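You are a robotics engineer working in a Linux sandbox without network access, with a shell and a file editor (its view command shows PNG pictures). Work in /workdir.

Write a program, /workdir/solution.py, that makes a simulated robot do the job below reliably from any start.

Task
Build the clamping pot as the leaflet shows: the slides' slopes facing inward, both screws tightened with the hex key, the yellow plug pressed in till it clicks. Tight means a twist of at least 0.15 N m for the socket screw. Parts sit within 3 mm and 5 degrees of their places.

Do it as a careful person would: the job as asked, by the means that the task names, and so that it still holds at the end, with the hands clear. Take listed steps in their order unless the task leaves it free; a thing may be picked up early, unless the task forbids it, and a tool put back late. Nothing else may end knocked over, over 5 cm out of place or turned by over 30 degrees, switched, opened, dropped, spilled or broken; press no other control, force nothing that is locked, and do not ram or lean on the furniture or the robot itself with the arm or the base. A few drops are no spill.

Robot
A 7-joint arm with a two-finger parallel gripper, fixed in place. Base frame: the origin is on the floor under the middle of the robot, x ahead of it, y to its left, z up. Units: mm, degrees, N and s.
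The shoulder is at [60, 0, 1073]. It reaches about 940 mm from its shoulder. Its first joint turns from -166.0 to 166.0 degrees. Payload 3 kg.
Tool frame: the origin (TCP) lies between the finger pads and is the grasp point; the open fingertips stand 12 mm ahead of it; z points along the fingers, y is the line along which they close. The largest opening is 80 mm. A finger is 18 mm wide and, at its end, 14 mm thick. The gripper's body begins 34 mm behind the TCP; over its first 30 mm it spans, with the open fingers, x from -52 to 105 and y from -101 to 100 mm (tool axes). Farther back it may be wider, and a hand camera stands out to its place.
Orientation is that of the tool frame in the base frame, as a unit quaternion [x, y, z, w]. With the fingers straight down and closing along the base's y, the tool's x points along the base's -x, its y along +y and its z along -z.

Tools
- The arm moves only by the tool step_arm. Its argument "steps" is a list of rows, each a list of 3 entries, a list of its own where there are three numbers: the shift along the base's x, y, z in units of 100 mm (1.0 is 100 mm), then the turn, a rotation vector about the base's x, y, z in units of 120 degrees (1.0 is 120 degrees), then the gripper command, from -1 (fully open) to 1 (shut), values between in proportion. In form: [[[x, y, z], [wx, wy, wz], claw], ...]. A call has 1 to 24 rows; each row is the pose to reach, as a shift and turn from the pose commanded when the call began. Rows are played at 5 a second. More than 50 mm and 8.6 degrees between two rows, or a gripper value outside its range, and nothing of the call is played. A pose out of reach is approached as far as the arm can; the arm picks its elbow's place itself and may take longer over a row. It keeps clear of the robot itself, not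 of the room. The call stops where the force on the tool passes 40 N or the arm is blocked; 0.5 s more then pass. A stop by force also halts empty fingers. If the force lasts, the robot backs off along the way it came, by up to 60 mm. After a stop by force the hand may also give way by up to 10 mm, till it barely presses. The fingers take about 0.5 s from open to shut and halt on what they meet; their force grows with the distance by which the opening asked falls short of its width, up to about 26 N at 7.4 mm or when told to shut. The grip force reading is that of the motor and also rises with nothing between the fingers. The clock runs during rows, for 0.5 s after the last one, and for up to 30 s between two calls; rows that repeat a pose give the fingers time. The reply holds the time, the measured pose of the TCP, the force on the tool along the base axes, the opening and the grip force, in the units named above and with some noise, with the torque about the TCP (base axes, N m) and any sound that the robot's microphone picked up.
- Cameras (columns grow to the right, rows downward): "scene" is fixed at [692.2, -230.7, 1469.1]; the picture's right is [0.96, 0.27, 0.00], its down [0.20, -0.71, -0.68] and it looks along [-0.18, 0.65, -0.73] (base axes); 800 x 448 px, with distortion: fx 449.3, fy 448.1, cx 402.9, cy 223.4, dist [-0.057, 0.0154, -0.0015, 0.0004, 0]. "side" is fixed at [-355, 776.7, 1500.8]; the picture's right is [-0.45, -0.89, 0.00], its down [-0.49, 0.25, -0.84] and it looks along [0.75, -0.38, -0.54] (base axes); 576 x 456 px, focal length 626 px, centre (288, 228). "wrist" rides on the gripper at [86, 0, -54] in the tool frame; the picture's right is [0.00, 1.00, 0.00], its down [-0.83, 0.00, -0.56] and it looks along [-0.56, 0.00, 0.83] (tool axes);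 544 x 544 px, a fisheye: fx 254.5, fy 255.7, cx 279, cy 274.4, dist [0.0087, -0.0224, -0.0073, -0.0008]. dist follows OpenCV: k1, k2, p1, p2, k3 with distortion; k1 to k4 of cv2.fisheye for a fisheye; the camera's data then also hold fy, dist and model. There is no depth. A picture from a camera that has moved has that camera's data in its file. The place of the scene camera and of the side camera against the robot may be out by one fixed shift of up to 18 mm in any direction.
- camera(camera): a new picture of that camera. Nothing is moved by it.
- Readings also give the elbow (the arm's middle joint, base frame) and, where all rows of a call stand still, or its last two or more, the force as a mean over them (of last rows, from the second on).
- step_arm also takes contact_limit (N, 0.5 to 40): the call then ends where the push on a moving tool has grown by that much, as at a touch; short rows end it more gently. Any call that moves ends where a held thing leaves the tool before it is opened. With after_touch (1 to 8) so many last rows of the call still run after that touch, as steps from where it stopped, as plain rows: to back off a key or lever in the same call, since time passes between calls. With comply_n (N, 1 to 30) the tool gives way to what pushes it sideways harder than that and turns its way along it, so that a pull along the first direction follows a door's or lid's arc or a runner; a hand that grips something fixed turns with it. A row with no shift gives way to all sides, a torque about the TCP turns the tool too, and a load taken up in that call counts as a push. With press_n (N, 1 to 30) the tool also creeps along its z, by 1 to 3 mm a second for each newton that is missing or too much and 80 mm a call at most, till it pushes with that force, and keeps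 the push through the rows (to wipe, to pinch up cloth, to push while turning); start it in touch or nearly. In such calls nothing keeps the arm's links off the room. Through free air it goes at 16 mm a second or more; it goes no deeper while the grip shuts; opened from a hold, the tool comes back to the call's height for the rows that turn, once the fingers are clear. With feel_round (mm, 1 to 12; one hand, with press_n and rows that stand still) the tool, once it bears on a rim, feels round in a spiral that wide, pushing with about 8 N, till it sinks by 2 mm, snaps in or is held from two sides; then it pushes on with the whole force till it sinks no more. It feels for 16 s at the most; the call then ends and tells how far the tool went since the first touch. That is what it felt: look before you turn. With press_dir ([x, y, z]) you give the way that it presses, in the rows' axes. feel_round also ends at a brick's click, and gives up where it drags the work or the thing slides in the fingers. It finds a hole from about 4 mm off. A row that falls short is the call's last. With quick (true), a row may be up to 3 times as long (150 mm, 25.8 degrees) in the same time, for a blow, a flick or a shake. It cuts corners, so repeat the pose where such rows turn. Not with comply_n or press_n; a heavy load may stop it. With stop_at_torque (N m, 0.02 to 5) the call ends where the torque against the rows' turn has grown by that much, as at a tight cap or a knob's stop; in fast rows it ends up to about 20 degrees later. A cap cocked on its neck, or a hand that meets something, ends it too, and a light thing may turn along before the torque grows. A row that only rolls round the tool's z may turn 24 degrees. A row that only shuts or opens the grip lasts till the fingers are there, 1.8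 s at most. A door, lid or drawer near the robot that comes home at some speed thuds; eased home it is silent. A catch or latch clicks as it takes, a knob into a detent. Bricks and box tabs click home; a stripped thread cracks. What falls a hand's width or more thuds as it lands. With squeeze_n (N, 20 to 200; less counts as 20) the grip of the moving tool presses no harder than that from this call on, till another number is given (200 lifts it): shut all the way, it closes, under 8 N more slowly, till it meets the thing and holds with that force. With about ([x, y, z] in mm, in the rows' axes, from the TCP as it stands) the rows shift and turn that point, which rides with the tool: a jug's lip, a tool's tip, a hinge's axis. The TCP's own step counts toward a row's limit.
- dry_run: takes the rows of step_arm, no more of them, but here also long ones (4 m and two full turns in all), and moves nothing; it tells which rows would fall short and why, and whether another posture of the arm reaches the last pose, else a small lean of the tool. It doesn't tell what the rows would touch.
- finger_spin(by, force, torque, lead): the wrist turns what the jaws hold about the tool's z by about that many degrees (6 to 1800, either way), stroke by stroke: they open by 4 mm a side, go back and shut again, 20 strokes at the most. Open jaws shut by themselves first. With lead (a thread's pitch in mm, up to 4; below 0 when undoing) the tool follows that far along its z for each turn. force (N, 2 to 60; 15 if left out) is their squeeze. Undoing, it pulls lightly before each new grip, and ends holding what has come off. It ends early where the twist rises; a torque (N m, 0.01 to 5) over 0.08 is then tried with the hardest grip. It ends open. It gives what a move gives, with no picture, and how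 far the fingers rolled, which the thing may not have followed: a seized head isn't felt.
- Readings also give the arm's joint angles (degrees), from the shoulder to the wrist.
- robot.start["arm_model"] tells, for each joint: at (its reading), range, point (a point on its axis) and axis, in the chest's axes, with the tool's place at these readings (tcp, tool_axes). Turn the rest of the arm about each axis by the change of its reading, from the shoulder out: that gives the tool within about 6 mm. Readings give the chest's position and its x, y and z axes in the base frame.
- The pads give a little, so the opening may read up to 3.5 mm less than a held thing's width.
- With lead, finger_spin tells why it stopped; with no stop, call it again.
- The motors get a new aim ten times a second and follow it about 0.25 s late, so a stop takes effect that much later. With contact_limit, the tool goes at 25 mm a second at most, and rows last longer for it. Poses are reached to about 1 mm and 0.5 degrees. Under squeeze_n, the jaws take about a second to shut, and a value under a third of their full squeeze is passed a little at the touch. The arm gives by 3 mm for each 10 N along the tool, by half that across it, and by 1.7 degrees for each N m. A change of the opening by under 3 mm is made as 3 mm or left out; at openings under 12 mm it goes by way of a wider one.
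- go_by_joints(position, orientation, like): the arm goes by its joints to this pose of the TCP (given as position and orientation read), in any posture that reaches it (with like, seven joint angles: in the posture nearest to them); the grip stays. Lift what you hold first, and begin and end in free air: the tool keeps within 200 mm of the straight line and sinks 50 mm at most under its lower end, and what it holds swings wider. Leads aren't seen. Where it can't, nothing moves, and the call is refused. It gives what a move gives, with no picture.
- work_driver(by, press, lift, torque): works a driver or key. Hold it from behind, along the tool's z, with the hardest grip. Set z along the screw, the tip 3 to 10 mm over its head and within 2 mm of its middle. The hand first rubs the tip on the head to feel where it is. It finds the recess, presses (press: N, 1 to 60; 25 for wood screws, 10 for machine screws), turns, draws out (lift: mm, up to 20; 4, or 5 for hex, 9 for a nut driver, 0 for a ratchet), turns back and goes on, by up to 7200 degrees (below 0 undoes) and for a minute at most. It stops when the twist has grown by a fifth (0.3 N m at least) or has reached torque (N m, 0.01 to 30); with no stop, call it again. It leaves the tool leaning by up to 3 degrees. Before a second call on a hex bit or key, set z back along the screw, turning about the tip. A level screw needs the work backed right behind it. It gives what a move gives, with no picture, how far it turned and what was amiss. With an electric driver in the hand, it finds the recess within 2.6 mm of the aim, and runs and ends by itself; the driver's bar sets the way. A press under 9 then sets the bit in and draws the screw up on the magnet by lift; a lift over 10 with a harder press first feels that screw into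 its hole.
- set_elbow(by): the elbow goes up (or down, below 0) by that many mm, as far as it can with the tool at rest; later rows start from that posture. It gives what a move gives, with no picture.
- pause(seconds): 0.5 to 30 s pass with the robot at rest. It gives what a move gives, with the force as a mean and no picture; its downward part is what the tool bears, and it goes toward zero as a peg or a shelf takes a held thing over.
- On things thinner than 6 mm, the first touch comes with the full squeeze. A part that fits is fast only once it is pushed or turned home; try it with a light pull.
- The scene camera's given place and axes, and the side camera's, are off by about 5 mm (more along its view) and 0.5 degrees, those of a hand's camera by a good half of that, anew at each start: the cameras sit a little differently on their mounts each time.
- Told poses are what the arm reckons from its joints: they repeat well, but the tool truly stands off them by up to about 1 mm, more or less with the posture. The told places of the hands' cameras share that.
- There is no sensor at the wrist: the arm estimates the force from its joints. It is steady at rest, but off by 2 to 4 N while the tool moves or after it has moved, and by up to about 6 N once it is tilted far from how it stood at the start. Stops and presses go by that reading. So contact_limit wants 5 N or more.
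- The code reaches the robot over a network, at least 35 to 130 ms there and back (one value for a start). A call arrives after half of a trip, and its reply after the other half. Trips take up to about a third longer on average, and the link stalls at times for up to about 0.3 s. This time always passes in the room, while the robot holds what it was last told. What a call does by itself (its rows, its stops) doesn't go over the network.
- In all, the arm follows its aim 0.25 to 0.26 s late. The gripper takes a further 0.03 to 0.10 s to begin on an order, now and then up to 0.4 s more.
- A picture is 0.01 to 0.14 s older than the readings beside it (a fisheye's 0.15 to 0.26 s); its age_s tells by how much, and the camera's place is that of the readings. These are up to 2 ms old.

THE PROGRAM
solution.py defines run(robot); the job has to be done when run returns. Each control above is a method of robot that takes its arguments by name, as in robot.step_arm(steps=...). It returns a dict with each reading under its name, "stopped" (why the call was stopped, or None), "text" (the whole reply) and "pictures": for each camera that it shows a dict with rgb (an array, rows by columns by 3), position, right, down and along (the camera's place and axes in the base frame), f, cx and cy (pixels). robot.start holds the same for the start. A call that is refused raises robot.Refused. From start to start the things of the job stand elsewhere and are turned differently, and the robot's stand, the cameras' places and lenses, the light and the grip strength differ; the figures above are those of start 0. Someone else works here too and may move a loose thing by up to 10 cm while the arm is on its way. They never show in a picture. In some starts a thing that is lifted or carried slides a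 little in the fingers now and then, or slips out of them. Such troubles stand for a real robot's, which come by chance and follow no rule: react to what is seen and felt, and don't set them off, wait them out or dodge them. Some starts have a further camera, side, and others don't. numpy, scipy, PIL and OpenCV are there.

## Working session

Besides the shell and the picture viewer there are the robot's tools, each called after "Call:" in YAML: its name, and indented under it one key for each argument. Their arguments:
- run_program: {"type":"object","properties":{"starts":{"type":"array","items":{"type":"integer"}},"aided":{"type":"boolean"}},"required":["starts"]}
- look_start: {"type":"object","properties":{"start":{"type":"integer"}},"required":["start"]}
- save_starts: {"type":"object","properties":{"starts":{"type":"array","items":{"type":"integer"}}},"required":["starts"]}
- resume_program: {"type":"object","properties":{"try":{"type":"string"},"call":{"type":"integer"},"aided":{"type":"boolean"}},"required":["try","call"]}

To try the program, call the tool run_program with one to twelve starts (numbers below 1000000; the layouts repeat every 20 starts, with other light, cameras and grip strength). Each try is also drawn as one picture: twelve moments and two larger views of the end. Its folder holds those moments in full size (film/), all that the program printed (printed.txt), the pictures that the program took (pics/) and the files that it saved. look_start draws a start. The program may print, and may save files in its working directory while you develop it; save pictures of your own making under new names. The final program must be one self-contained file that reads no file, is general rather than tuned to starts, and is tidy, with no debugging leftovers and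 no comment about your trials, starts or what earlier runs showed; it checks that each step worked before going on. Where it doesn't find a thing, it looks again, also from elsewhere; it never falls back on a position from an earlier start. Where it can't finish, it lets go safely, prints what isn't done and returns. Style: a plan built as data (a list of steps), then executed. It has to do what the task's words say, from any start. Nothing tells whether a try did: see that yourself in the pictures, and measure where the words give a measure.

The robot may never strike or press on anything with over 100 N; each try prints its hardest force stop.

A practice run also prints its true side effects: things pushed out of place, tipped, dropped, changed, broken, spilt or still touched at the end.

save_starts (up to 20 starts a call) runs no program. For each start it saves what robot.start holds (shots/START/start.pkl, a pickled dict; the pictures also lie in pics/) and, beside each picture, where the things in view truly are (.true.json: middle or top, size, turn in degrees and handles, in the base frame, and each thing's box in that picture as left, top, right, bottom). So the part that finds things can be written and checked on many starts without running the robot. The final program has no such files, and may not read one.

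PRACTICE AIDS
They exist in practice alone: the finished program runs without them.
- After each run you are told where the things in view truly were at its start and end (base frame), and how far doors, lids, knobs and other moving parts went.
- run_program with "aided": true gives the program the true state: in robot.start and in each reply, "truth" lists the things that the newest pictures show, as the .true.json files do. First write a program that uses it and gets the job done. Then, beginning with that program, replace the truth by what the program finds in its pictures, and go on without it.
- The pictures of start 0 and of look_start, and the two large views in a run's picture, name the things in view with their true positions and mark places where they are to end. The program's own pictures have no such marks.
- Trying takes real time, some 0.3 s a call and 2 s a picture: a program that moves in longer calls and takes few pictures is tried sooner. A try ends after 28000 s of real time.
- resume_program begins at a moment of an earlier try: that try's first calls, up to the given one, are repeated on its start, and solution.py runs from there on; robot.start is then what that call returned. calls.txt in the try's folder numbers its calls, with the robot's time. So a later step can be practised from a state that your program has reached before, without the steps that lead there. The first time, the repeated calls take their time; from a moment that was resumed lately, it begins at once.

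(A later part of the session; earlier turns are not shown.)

```bash
cd /workdir; cat src/10_geometry.py src/20_shapes.py src/30_vision.py
```

```text
"""Builds the clamping pot: finds the kit, fits its parts in the leaflet's order and checks each one.

Lengths are in mm and angles in degrees. A pose is a 4 x 4 matrix in the robot's base frame.
"""
import collections
import contextlib
import functools
import itertools
from dataclasses import dataclass, replace
from typing import Callable

import cv2
import numpy as np
from scipy import ndimage
from scipy.spatial import ConvexHull
from scipy.spatial.transform import Rotation

# ---------------------------------------------------------------- geometry

X, Y, Z = np.eye(3)


def unit(v):
    return v / (np.linalg.norm(v, axis=-1, keepdims=True) + 1e-12)


def wrap(angle, period=360.0):
    return (angle + period / 2) % period - period / 2


def heading(v):
    return np.degrees(np.arctan2(v[1], v[0]))


def level(angle):
    """The level unit vector with this heading."""
    return np.array([np.cos(np.radians(angle)), np.sin(np.radians(angle)), 0.0])


def angle_between(a, b):
    return np.degrees(np.arccos(np.clip(unit(a) @ unit(b), -1, 1)))


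def turn(vector):
    """The rotation matrix of a rotation vector."""
    return cv2.Rodrigues(np.radians(np.asarray(vector, float)))[0]


def turn_of(matrix):
    return Rotation.from_matrix(matrix[:3, :3]).as_rotvec(degrees=True)


def swing(a, b):
    """The shortest rotation that takes direction a to direction b."""
    axis = np.cross(a, b)
    if np.linalg.norm(axis) < 1e-9:
        axis = np.cross(a, X if abs(unit(a)[0]) < 0.9 else Y)
    return turn(unit(axis) * angle_between(a, b))


def pose_of(position=(0, 0, 0), rotation=None):
    pose = np.eye(4)
    pose[:3, 3] = position
    if rotation is not None:
        pose[:3, :3] = rotation
    return pose


def upright(position, yaw=0.0):
    return pose_of(position, turn(Z * yaw))


def inverse(pose):
    return pose_of(-pose[:3, :3].T @ pose[:3, 3], pose[:3, :3].T)


def carry(pose, points):
    return np.asarray(points, float) @ pose[:3, :3].T + pose[:3, 3]


def shifted(pose, shift):
    return pose_of(pose[:3, 3] + shift, pose[:3, :3])


def nudged(pose, change):
    """The pose after a shift (change[:3]) and a turn about its own origin (change[3:])."""
    return pose_of(pose[:3, 3] + change[:3], turn(change[3:]) @ pose[:3, :3])


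def change_between(start, end):
    return np.r_[end[:3, 3] - start[:3, 3], turn_of(end[:3, :3] @ start[:3, :3].T)]


def ring(radius, count, centre=(0, 0, 0)):
    angles = (np.arange(count) + 0.5) * 2 * np.pi / count
    return np.c_[np.cos(angles), np.sin(angles), 0 * angles] * radius + centre


def box(xs, ys, zs):
    return np.array(list(itertools.product(xs, ys, zs)), float)


def drum(radius, low, high, chamfer=0.0):
    rims = {(radius - chamfer, low), (radius, low + chamfer), (radius, high - chamfer), (radius - chamfer, high)}
    return np.vstack([ring(r, 16 if radius < 10 else 32, Z * z) for r, z in sorted(rims)])


def along(a, b, step):
    count = max(1, int(round(np.linalg.norm(b - a) / step)))
    return a + (b - a) * ((np.arange(count) + 0.5) / count)[:, None]


class Solid:
    """A convex body."""

    def __init__(self, corners):
        hull = ConvexHull(corners)
        self.corners = hull.points[hull.vertices]
        self.planes, face = np.unique(hull.equations.round(5), axis=0, return_inverse=True)
        self.middle = (self.corners.min(0) + self.corners.max(0)) / 2
        self.radius = np.linalg.norm(self.corners - self.middle, axis=1).max()
        self.ridges = [(*hull.points[np.delete(hull.simplices[i], k)], (face.flat[i], face.flat[j]))
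                       for (i, k), j in np.ndenumerate(hull.neighbors)
                       if i < j and hull.equations[i, :3] @ hull.equations[j, :3] < 0.9999]

    def gaps(self, points):
        """How far each point lies outside each face."""
        return points @ self.planes[:, :3].T + self.planes[:, 3]

    def hides(self, points, eye, margin):
        """Whether the body, grown by margin, stands between each point and the eye."""
        hidden = np.zeros(len(points), bool)
        beside = np.linalg.norm(self.middle - eye) ** 2 - (unit(points - eye) @ (self.middle - eye)) ** 2
        near = beside < (self.radius + 2 * abs(margin)) ** 2
        if near.any():
            start = self.gaps(points[near]) - margin
            rate = self.gaps(eye) - margin - start + 1e-12
            crossing = -start / rate
            enters = np.where(rate < 0, crossing, 0).max(1, initial=0)
            hidden[near] = enters < np.where(rate > 0, crossing, 1).min(1, initial=1)
        return hidden

    def tops(self, pose, points):
        """The height of the body's top over each of the points, which lie at height 0; 0 where it is not there."""
        gaps, rate = self.gaps(carry(inverse(pose), points)), self.planes[:, :3] @ pose[2, :3] + 1e-9
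        top = (-gaps[..., rate > 0] / rate[rate > 0]).min(-1)
        return top * (top >= (-gaps[..., rate < 0] / rate[rate < 0]).max(-1))


class Shape:
    """A rigid thing in its own axes: convex bodies, and the edges that a camera can see on it."""

    def __init__(self, step=2.0):
        self.step = step
        self.solids, self.outlines = [], []
        self.points, self.tangents = np.zeros((2, 0, 3))

    @property
    def corners(self):
        return np.vstack([solid.corners for solid in self.solids])

    def body(self, corners):
        self.solids.append(Solid(corners))
        return self

    def outlined(self, corners):
        """A body whose outline shows, wherever it is seen from."""
        solid = self.body(corners).solids[-1]
        samples = [(point, unit(b - a), faces) for a, b, faces in solid.ridges for point in along(a, b, self.step)]
        self.outlines.append((solid, *map(np.array, zip(*samples))))
        return self

    def line(self, a, b):
        a, b = np.array(a, float), np.array(b, float)
        points = along(a, b, self.step)
        return self.edge(points, np.tile(unit(b - a), (len(points), 1)))

    def circle(self, radius, centre):
        points = ring(radius, max(16, int(2 * np.pi * radius / self.step)))
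        return self.edge(points + centre, unit(np.cross(Z, points)))

    def edge(self, points, tangents):
        self.points, self.tangents = np.vstack([self.points, points]), np.vstack([self.tangents, tangents])
        return self

    def hides(self, pose, points, eye, margin):
        back = inverse(pose)
        points, eye = carry(back, points), carry(back, eye)
        return np.any([solid.hides(points, eye, margin) for solid in self.solids], axis=0)

    def edges_from(self, eye, outline_only=False):
        """Points and tangents of the edges that show from the eye. An outline runs with the body on its left."""
        points, tangents = ([], []) if outline_only else ([self.points], [self.tangents])
        for solid, spots, ways, faces in self.outlines:
            facing = solid.gaps(eye)[faces] > 0
            spots, ways = (array[facing[:, 0] != facing[:, 1]] for array in (spots, ways))
            points.append(spots)
            tangents.append(ways * np.sign((np.cross(spots - eye, ways) * (spots - solid.middle)).sum(1))[:, None])
        points, tangents = np.vstack(points), np.vstack(tangents)
        shown = ~self.hides(np.eye(4), points, eye, -0.12)
        if outline_only:
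            shown &= ~self.hides(np.eye(4), points + 60 * unit(points - eye), eye, -0.4)
        return points[shown], tangents[shown]


class Room:
    """Things that the hand has to keep clear of."""

    def __init__(self, things):
        self.bodies = [(carry(thing.pose, solid.corners), solid.planes[:, :3] @ thing.pose[:3, :3].T, thing.pose[:3, :3].T)
                       for thing in things for solid in thing.shape.solids]
        self.low, self.high = (np.array([end(body[0], 0) for body in self.bodies]) for end in (np.min, np.max))

    def clearance(self, shape, pose, sweep, enough):
        """The least gap, up to enough, between the things and a shape that is shifted from its pose by sweep."""
        for solid in shape.solids:
            corners = carry(pose, solid.corners)
            corners = np.vstack([corners, corners + sweep])
            apart = np.maximum(self.low - corners.max(0), corners.min(0) - self.high).max(1)
            for index in np.flatnonzero(apart < enough):
                others, normals, axes = self.bodies[index]
                edges = np.vstack([axes, pose[:3, :3].T, sweep])
                across = unit(np.cross(edges[:, None], edges[3:]).reshape(-1, 3))
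                ways = np.vstack([normals, solid.planes[:, :3] @ pose[:3, :3].T, across]).T
                ours, theirs = corners @ ways, others @ ways
                enough = min(enough, np.maximum(ours.min(0) - theirs.max(0), theirs.min(0) - ours.max(0)).max())
                if enough <= 0:
                    return 0.0
        return enough


# ---------------------------------------------------------------- the things and their sizes

BENCH_GUESS = 740.0          # the height at which the first look for the kit is aimed
HOUSING_HEIGHT, TRAY_HEIGHT, MAT_HEIGHT = 44.5, 24.0, 12.0
HOLE = 32.5                  # the dowel and screw holes lie at (+-HOLE, +-HOLE)
DOWEL_HOLES = [(HOLE, HOLE), (-HOLE, -HOLE)]
SCREW_HOLES = [(HOLE, -HOLE), (-HOLE, HOLE)]
COVER_DISC, COVER_HEIGHT = 17.5, 31.5
TRAY_HOLES = [(-52, -68.3), (-12, -68.3), (-52, -112), (-12, -112)]
PLUG_POCKET, KEY_HOLDER = (50, -112), (50.2, -58.2)
KEY_GRIP, KEY_DEPTH = 97.0, 42.0        # from the key's tip to the middle of its handle, and to the holder's mouth
OWN_SPACE = 205.0            # farther than this beyond the middle of the mat, the bench belongs to another job
LEAFLET_UP = turn(X * -30) @ Z
LEAFLET_PICTURES = [(-94.6, 34.5, 52), (105.7, 26, 52)]      # the middles of the two blue covers in its lowest row


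def housing_shape():
    """Its origin is the middle of its top face."""
    shape = Shape(2.5).body(drum(65, -HOUSING_HEIGHT, 0)).circle(65, (0, 0, 0))
    shape.body(box((-85, 85), (-75, 75), (-HOUSING_HEIGHT, 12 - HOUSING_HEIGHT)))
    for quarter in range(4):
        arm = turn(Z * 90 * quarter)
        for a, b in (((17, 8.2), (58, 8.2)), ((17, -8.2), (58, -8.2)), ((59.45, -7), (59.45, 7))):
            shape.line(arm @ (*a, 0), arm @ (*b, 0))
    for hole in DOWEL_HOLES:
        shape.circle(7.5, (*hole, 0))
    return shape


def slab_shape(width, length, height):
    """Its origin is the middle of its top face."""
    shape = Shape(6).body(box((-width / 2, width / 2), (-length / 2, length / 2), (-height, 0)))
    for side in (-0.5, 0.5):
        shape.line((side * width, 7 - length / 2, 0), (side * width, length / 2 - 7, 0))
        shape.line((7 - width / 2, side * length, 0), (width / 2 - 7, side * length, 0))
    return shape


def tray_shape():
    shape = slab_shape(160, 280, TRAY_HEIGHT).body(drum(8, 0, 24) + (*KEY_HOLDER, 0))
    for hole in TRAY_HOLES:
        shape.circle(4.5, (*hole, 0))
    return shape


def leaflet_shape():
    """Its origin is the middle of its foot, and it leans back toward y, where the room ends."""
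    face = np.array([X * x + LEAFLET_UP * up for x in (-212, 212) for up in (0, 308)])
    shape = Shape(8).body(np.vstack([face, face[1::2] * (1, 1, 0)])).body(box((-700, 700), (170, 600), (0, 600)))
    for a, b in ((0, 1), (0, 2), (2, 3)):
        shape.line(face[a], face[b])
    return shape


def cover_shape():
    """Its origin is the middle of its underside."""
    shape = Shape(2.5).outlined(drum(65, 0, COVER_DISC)).outlined(drum(27, COVER_DISC, COVER_HEIGHT))
    for hole in DOWEL_HOLES:
        shape.circle(7.5, (*hole, COVER_DISC)).circle(4.2, (*hole, COVER_DISC))
    for hole in SCREW_HOLES:
        shape.circle(4.5, (*hole, COVER_DISC))
    return shape.circle(15.25, (0, 0, COVER_HEIGHT)).circle(27, (0, 0, COVER_HEIGHT))


def slide_shape():
    """Its origin is the middle of its box, and its slope looks along -x."""
    profile = ((11, -8), (11, 8), (-1, 8), (-11, -2), (-11, -8))
    shape = Shape(1.5).outlined([(x, y, z) for x, z in profile for y in (-8, 8)])
    for a, b, _ in shape.solids[0].ridges:
        shape.line(a, b)
    return shape


def handle_shape():
    """The orange part of the key. The origin is the key's tip, and the handle lies along x."""
    handle = [box((-x, x), (-y, y), (KEY_GRIP - z, KEY_GRIP + z)) for x, y, z in ((38, 5, 5), (34, 9, 6), (34, 6, 9))]
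    return Shape(2.0).outlined(np.vstack(handle)).outlined(drum(6.5, 76, 89))


@functools.lru_cache(maxsize=None)
def hand_shape(opening):
    """The two fingers and the hand's body, in the tool's axes."""
    shape = Shape()
    for side in (1, -1):
        def at(xs, ys, zs):
            return box(xs, side * (opening / 2 + np.array(ys)), zs)
        shape.body(at((-9, 9), (0, 14), (-6, 12)))
        shape.body(np.vstack([at((-9, 9), (8, 14), (-6,)), at((-10.5, 10.5), (14, 26.5), (-22,)),
                              at((-10.5, 10.5), (3, 26.5), (-34,))]))
    return shape.body(np.vstack([box((-21, 21), (-102, 102), (-100, -34)), box((-30, 30), (-35, 35), (-100,))]))


def bulk_shape():
    """The hand's body, its box, its camera and the flange, in the tool's axes."""
    camera = [(x, y, z) for x, z in ((97, -46), (111, -66), (89, -82), (74, -61)) for y in (-16, 16)]
    shape = Shape().body(box((-21, 21), (-102, 102), (-100, -34))).body(box((-52, -21), (-22, 22), (-100, -49)))
    return shape.body(np.vstack([camera, box((21,), (-16, 16), (-110, -62))])).body(drum(56, -265, -100))


def wrist_shape():
    """What stands out behind the flange, with x toward the shoulder."""
    return Shape().body([(*(r * level(a))[:2], z) for r, z in ((110, -155), (150, -210), (110, -265)) for a in range(-90, 91, 30)])


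BULK, WRIST = bulk_shape(), wrist_shape()
HOUSING, TRAY, MAT = housing_shape(), tray_shape(), slab_shape(130, 205, MAT_HEIGHT)
LEAFLET, COVER, SLIDE, HANDLE = leaflet_shape(), cover_shape(), slide_shape(), handle_shape()
KEY = handle_shape().outlined(drum(3.2, 0, 76.5, 0.5))
SHAFT = Shape(2.0).outlined(drum(3.2, 0, 76.5, 0.5)).body(HANDLE.corners)
KEY_TIP = Shape(0.8).outlined(drum(3.2, 0, 20, 0.5))
BUSH = Shape(1.5).outlined(drum(14.7, 0, 30, 1.0)).circle(10.9, (0, 0, 30))
SPRING = Shape(1.5).outlined(drum(8, -10.2, 10.2, 1.0))
PIN = Shape(1.0).outlined(drum(4, 0, 30, 1.4))
SCREW = Shape(1.0).outlined(drum(3.6, 0, 26, 1.2)).outlined(drum(6.5, 24.8, 32.8, 0.5))
PLUG = Shape(2.0).outlined(drum(15, 0, 9, 1.0)).outlined(drum(19.3, 8.5, 19, 1.2))


def patch(shape, xs, ys, zs):
    """The points of a millimetre grid between these bounds that lie in the shape."""
    points = box(*(np.linspace(min(ends), max(ends), int(np.ptp(ends)) + 1) for ends in (xs, ys, zs)))
    return points[np.any([solid.gaps(points).max(1) < 0 for solid in shape.solids], axis=0)]


def turns(step, flip_at=None):
    """The poses in which a round part looks the same; with flip_at, also upside down about that height."""
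    flips = [np.eye(4)] + ([] if flip_at is None else [pose_of(2 * flip_at * Z, turn(180 * Y))])
< truncated lines 358-422 >
...elf.kind.rests] or [0]))


STANDING = (-Z, 0)
KINDS = {kind.name: kind for kind in (
    Kind("bench", Shape().body(box((-2000, 2000), (-2000, 2000), (-30, 0)))),
    Kind("other job", Shape().body(box((0, 600), (-400, 400), (0, 90)))),
    Kind("key's room", Shape().body(drum(40, 60, 88) + (*KEY_HOLDER, 0))),
    Kind("housing", HOUSING), Kind("tray", TRAY, "cream"), Kind("mat", MAT, "dark"), Kind("leaflet", LEAFLET),
    Kind("cover", COVER, "blue", rests=[(-Z, 180)], twins=turns(180),
         pinches=[Pinch(level(yaw), 54, patch(COVER, [0], [0], [18.5, 31])) for yaw in range(0, 180, 30)],
         greens=np.vstack([ring(6, 12, (*hole, COVER_DISC)) for hole in DOWEL_HOLES])),
    Kind("key", KEY, "orange", rests=[(Y - 0.06 * Z, 360)], twins=turns(180), painted=HANDLE, shaft=SHAFT,
         nests=[upright((*KEY_HOLDER, -18), yaw) for yaw in range(0, 180, 5)],
         pinches=[Pinch(X, 6.5, patch(KEY, [0], [0], [34, 62])), Pinch(Z, 18, patch(KEY, [19, 30], [-5, 5], [KEY_GRIP]))]),
    Kind("plug", PLUG, "yellow", rests=[STANDING, (X, 360), (Z, 0)], twins=turns(15), tips=(-12, 12), crisp=False,
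         nests=[upright((*PLUG_POCKET, -7))], pinches=[Pinch(Y, 38, patch(PLUG, [0], [0], [9.5, 18]))]),
    Kind("bush", BUSH, "black", rests=[STANDING, (X, 180)], twins=turns(15, 15),
         pinches=[Pinch(Y, 30, patch(BUSH, [0], [0], [1, 29]))]),
    Kind("slide", SLIDE, "yellow", 4, rests=[(down, 360) for down in (-Z, X, Y, -Y, Z, Z - X)], tips=(-30, -15, 15, 30),
         pinches=[Pinch(Y, 16, patch(SLIDE, [-10.5, 10.5], [0], [-7.5, 7.5])),
                  Pinch(Z, 16, patch(SLIDE, [-0.5, 10.5], [-7.5, 7.5], [0])),
                  Pinch(X, 22, patch(SLIDE, [0], [-7.5, 7.5], [-7.5, -2.5]))]),
    Kind("spring", SPRING, "red", 4, rests=[(X, 180), STANDING], twins=turns(15, 0), crisp=False, sill=5.0,
         pinches=[Pinch(Y, 16, patch(SPRING, [0], [0], [-9, 9])), Pinch(Z, 20.5, patch(SPRING, [-7, 7], [-7, 7], [0]))]),
    Kind("screw", SCREW, "black", 2, rests=[(X - 0.14 * Z, 360), (Z, 0), STANDING], twins=turns(15), tips=(-8, 8),
         nests=[upright((*hole, -18)) for hole in TRAY_HOLES[:2]],
         pinches=[Pinch(Y, 13, patch(SCREW, [0], [0], [25.5, 32.5])), Pinch(Y, 8, patch(SCREW, [0], [0], [5, 24])),
                  Pinch(Z, 33, patch(SCREW, [-2, 2], [-2, 2], [16.5]))]),
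    Kind("pin", PIN, None, 2, rests=[STANDING, (X, 180)], twins=turns(15, 15),
         nests=[upright((*hole, -18)) for hole in TRAY_HOLES[2:]],
         pinches=[Pinch(Y, 8, patch(PIN, [0], [0], [1.5, 28.5])), Pinch(Z, 30, patch(PIN, [-2, 2], [-2, 2], [15]))]),
)}


# ---------------------------------------------------------------- pictures

class View:
    """One picture with its camera. For the wrist camera, mount is the camera's pose in the tool's axes."""

    def __init__(self, picture, tool=None, opening=80.0, mount=None):
        self.image = picture["rgb"]
        self.focal = np.array([picture["f"], picture.get("fy", picture["f"])])
        self.centre = np.array([picture["cx"], picture["cy"]])
        self.fisheye = picture.get("model") == "fisheye"
        self.dist = np.array(picture.get("dist", np.zeros(5)), float)
        axes = np.array([picture["right"], picture["down"], picture["along"]], float).T
        self.told = pose_of(picture["position"], Rotation.from_matrix(axes).as_matrix())
        self.tool, self.opening = tool, opening
        self.pose = self.told if mount is None else tool @ mount

    @property
    def eye(self):
        return self.pose[:3, 3]

    def lens(self, points):
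        """Pixels of points given in the camera's axes."""
        k = self.dist
        if self.fisheye:
            radius = np.hypot(points[..., 0], points[..., 1]) + 1e-9
            angle = np.minimum(np.arctan2(radius, points[..., 2]), 1.3)
            square = angle * angle
            bent = angle * (1 + square * (k[0] + square * (k[1] + square * (k[2] + square * k[3]))))
            return points[..., :2] * (bent / radius)[..., None] * self.focal + self.centre
        x, y = np.moveaxis(points[..., :2] / np.maximum(points[..., 2:], 1e-3), -1, 0)
        r2 = x * x + y * y
        gain = 1 + np.polyval([k[4], k[1], k[0], 0], np.minimum(r2, 2))
        return np.stack([x * gain + 2 * k[2] * x * y + k[3] * (r2 + 2 * x * x),
                         y * gain + k[2] * (r2 + 2 * y * y) + 2 * k[3] * x * y], -1) * self.focal + self.centre

    def project(self, points):
        return self.lens((points - self.eye) @ self.pose[:3, :3])

    def within(self, pixels, border=8):
        size = np.array(self.image.shape[1::-1])
        inside = ((pixels > border) & (pixels < size - 1 - border)).all(-1)
        return inside & (np.linalg.norm(pixels - self.centre, axis=-1) < size[0] / 2 - border) if self.fisheye else inside

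    def shows(self, points, things=(), margin=1.0):
        """Whether each point is in the picture and not behind the hand or one of the things."""
        shown = self.within(self.project(points))
        if self.tool is not None:
            back = inverse(self.tool)
            local, eye = carry(back, points), carry(back, self.eye)
            for solid in hand(self.opening).solids:
                shown &= ~solid.hides(local, eye, min(margin, 1.0))
        for thing in things:
            shown &= ~thing.shape.hides(thing.pose, points, self.eye, margin)
        return shown

    def sample(self, image, points):
        return sample(image, self.project(points))

    @functools.lru_cache(maxsize=6)
    def smooth(self):
        return cv2.GaussianBlur(self.image.astype(np.float32), (0, 0), 0.7)

    @functools.lru_cache(maxsize=30)
    def mask(self, colour):
        """How much each pixel has of that colour, from 0 to 1. The picture's light grey parts count as white."""
        pixels = self.smooth()[::6, ::6].reshape(-1, 3)
        grey = pixels[(np.ptp(pixels, axis=1) < 0.2 * pixels.max(1)) & (pixels.min(1) > 25)]
        white = np.median(grey / grey.mean(1, keepdims=True), axis=0) * np.percentile(grey.mean(1), 65)
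        return COLOURS[colour](*(plane / float(full) for plane, full in zip(cv2.split(self.smooth()), white)))


def ramp(value, low, high):
    return np.clip((value - low) / (high - low), 0, 1)


def against_ground(light):
    """The brightness as a share of what it would be without small dark things."""
    return (light + 0.03) / (cv2.morphologyEx(light, cv2.MORPH_CLOSE, np.ones((71, 71))) + 0.03)


def above_ground(light):
    """By what share small bright things are brighter than what is around them."""
    light = cv2.GaussianBlur(light, (0, 0), 1.0)
    return (light - cv2.morphologyEx(light, cv2.MORPH_OPEN, cv2.getStructuringElement(cv2.MORPH_ELLIPSE, (19, 19)))) / (light + 0.3)


COLOURS = {
    "yellow": lambda r, g, b: ramp((np.minimum(r, g) - b) / (g + 0.12), 0.24, 0.44) * ramp(g / (r + 0.01), 0.5, 0.6),
    "red": lambda r, g, b: ramp((r - np.maximum(g, b)) / (r + 0.12), 0.25, 0.45) * ramp((g - b) / (r + 0.12), 0.2, 0.1),
    "orange": lambda r, g, b: ramp((r - g) / (r + 0.12), 0.3, 0.45) * ramp((g - b) / (r + 0.12), 0.06, 0.14),
    "blue": lambda r, g, b: ramp((b - r) / (b + 0.12), 0.2, 0.45) * ramp((b - g) / (b + 0.12), 0.05, 0.2),
    "green": lambda r, g, b: ramp((g - (r + b) / 2) / (g + 0.12), 0.05, 0.25) * ramp((g - r) / (g + 0.12), 0.02, 0.12),
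    "cream": lambda r, g, b: ramp((r - b) / (r + 0.12), 0.05, 0.11) * ramp((r - b) / (r + 0.12), 0.45, 0.35),
    "dark": lambda r, g, b: ramp(np.maximum(np.maximum(r, g), b), 0.75, 0.55),
    "black": lambda r, g, b: ramp(against_ground(np.maximum(np.maximum(r, g), b)), 0.72, 0.18),
    "shiny": lambda r, g, b: ramp(above_ground(b), 0.04, 0.2) * ramp(np.minimum(r, g) / (b + 0.01), 0.6, 0.8),
}


def hand(opening):
    return hand_shape(round(2 * opening) / 2)


def sample(image, pixels):
    """The image's values at any array of pixels."""
    flat = np.clip(pixels, -9, 9999).reshape(-1, 2).astype(np.float32)
    rows = np.pad(flat, ((0, 1024 - len(flat) % 1024), (0, 0))).reshape(-1, 1024, 2)
    values = cv2.remap(image, rows, None, cv2.INTER_LINEAR).reshape(-1, *image.shape[2:])
    return values[:len(flat)].reshape(*pixels.shape[:-1], *image.shape[2:])


def grid(centre, reach, step):
    """A level square of points around centre, indexed [y, x]."""
    offsets = np.arange(-reach, reach + step / 2, step)
    xs, ys = np.meshgrid(offsets, offsets)
    return np.stack([xs, ys, 0 * xs], -1) + centre


def peaks(score, least, spacing):
    """Indices of the local maxima above least, the highest first."""
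    found = []
    tops = np.argwhere((score == ndimage.maximum_filter(score, 3)) & (score > least))
    for index in sorted(tops, key=lambda i: -score[tuple(i)]):
        if all(np.hypot(*(index - other)) > spacing for other in found):
            found.append(index)
    return [tuple(index) for index in found]


# ---------------------------------------------------------------- fitting shapes to edges

@dataclass
class Edges:
    """Points of a shape's edges, and the lines in one picture on which they were found."""
    points: np.ndarray
    pixels: np.ndarray
    normals: np.ndarray
    weights: np.ndarray

    def misses(self, view, in_camera):
        """In pixels, for each of several poses in the camera's axes."""
        points = self.points @ in_camera[:, :3, :3].transpose(0, 2, 1) + in_camera[:, None, :3, 3]
        return ((view.lens(points) - self.pixels) * self.normals).sum(-1)

    def slopes(self, view, in_camera, changed):
        """The misses, and how they grow toward each of the slightly changed poses."""
        misses = self.misses(view, np.array([in_camera, *changed]))
        return misses[0], (misses[1:] - misses[0]).T

    def trust(self, misses, window):
        return self.weights / (1 + (misses / max(0.5, window / 4)) ** 2) ** 2


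def outline(view, shape, pose, things, outline_only):
    """The shape's edges that show in the view: their points, their pixels, and the ways along and across them."""
    points, tangents = shape.edges_from(carry(inverse(pose), view.eye), outline_only)
    shown = view.shows(carry(pose, points), things)
    points, tangents = points[shown], tangents[shown]
    pixels = view.project(carry(pose, points))
    forward = unit(view.project(carry(pose, points + 0.1 * tangents)) - pixels)
    return points, pixels, forward, forward[:, ::-1] * (-1, 1)


def find_edges(view, shape, pose, window, things=(), colour=None):
    """Looks up to window pixels to both sides of each edge of the shape for a step in the picture.

    With a colour, it looks along the outline for the place where that colour ends.
    """
    points, pixels, forward, normals = outline(view, shape, pose, things, colour is not None)
    offsets = np.arange(-window - 1.5, window + 1.6, 0.5)
    lines = pixels[:, None] + offsets[:, None] * normals[:, None]
    image = view.smooth() if colour is None else view.mask(colour)
    profile = sample(image, np.array([lines + side * forward[:, None] for side in (-1, 0, 1)])).mean(0)
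    rise = profile[:, 2:] - profile[:, :-2]
    if colour is None:
        grey = rise.mean(2, keepdims=True)
        steep = np.sqrt(grey[..., 0] ** 2 + 2 * ((rise - grey) ** 2).sum(2))
    else:
        steep = np.maximum(-25 * rise, 0)
    crest = (steep[:, 1:-1] >= steep[:, :-2]) & (steep[:, 1:-1] > steep[:, 2:])
    offsets = offsets[2:-2]
    best = np.argmax(crest * np.sqrt(steep[:, 1:-1]) * np.exp(-0.7 * (offsets / window) ** 2), axis=1)
    rows = np.arange(len(points))
    before, top, after = (steep[rows, best + i] for i in range(3))
    found = offsets[best] + 0.25 * (before - after) / np.minimum(before - 2 * top + after, -1e-6)
    weights = crest[rows, best] * ramp(top, 1.2, 5)
    return Edges(points, pixels + normals * np.clip(found, -99, 99)[:, None], normals, weights)


EDGE_NOISE = 0.7     # pixels
PROBES = 0.01 * np.eye(6)


def fit(shape, pose, views, spread, windows=(5, 3, 2, 1.5), things=(), colour=None):
    """Moves the shape onto the edges in the views. Returns its pose and the share of edges that agree.

    spread tells how far the pose may be out, along and about the base's axes.
    """
    stiffness = np.diag(1 / np.square(spread))
    guess, agree = pose, np.zeros(1)
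    corners = carry(pose, np.vstack([shape.corners, shape.points, *(spots[::3] for _, spots, _, _ in shape.outlines)]))
    hiders = [[thing for thing in things if thing.shape.hides(thing.pose, corners, view.eye, 4).any()] for view in views]
    for window in windows:
        found = [(view, find_edges(view, shape, pose, window, near, colour)) for view, near in zip(views, hiders)]
        for _ in range(3):
            matrix, pull, agree = stiffness.copy(), stiffness @ change_between(pose, guess), []
            changed = [nudged(pose, probe) for probe in PROBES]
            for view, edges in found:
                back = inverse(view.pose)
                misses, slopes = edges.slopes(view, back @ pose, [back @ other for other in changed])
                weighted = slopes.T * edges.trust(misses, window) / (0.01 * EDGE_NOISE ** 2)
                matrix += weighted @ slopes / 0.01
                pull -= weighted @ misses
                agree.append(edges.weights * np.exp(-0.5 * (misses / 0.8) ** 2))
            pose = nudged(pose, np.linalg.solve(matrix, pull))
    agree = np.concatenate(agree)
    return pose, agree.sum() / max(len(agree), 12)


def calibrate(views, sightings, mount):
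    """Finds the wrist camera's true mount together with the housing's pose, from views all round it.

    sightings holds the housing's pose as each view alone gives it. Every view may also be a little
    out by itself, as the arm's reckoning is.
    """
    housing = sightings[0]
    spread = np.r_[5, 5, 5, 0.5, 0.5, 0.5, 20, 20, 20, 0.02, 0.02, 20, np.tile([0.3] * 3 + [0.06] * 3, len(views))]
    state = np.zeros(len(spread))

    def in_camera(view, own):
        return inverse(nudged(view.tool @ nudged(mount, own[:6]), own[12:])) @ nudged(housing, own[6:12])

    found = [find_edges(view, HOUSING, sighting, 1.5) for view, sighting in zip(views, sightings)]
    for window in (200, 100, 20, 8, 4, 2, 2, 2):
        matrix, pull, agree = np.diag(1 / spread ** 2), -state / spread ** 2, []
        for i, (view, edges) in enumerate(zip(views, found)):
            slot = np.r_[:12, 12 + 6 * i:18 + 6 * i]
            changed = [in_camera(view, state[slot] + probe) for probe in 0.01 * np.eye(18)]
            misses, slopes = edges.slopes(view, in_camera(view, state[slot]), changed)
            weighted = slopes.T * edges.trust(misses, window) / (0.01 * EDGE_NOISE ** 2)
            matrix[np.ix_(slot, slot)] += weighted @ slopes / 0.01
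            pull[slot] -= weighted @ misses
            agree.append(np.mean(edges.weights * np.exp(-0.5 * (misses / 0.8) ** 2)))
        state += np.linalg.solve(matrix, pull)
    return nudged(mount, state[:6]), nudged(housing, state[6:12]), min(agree)
```

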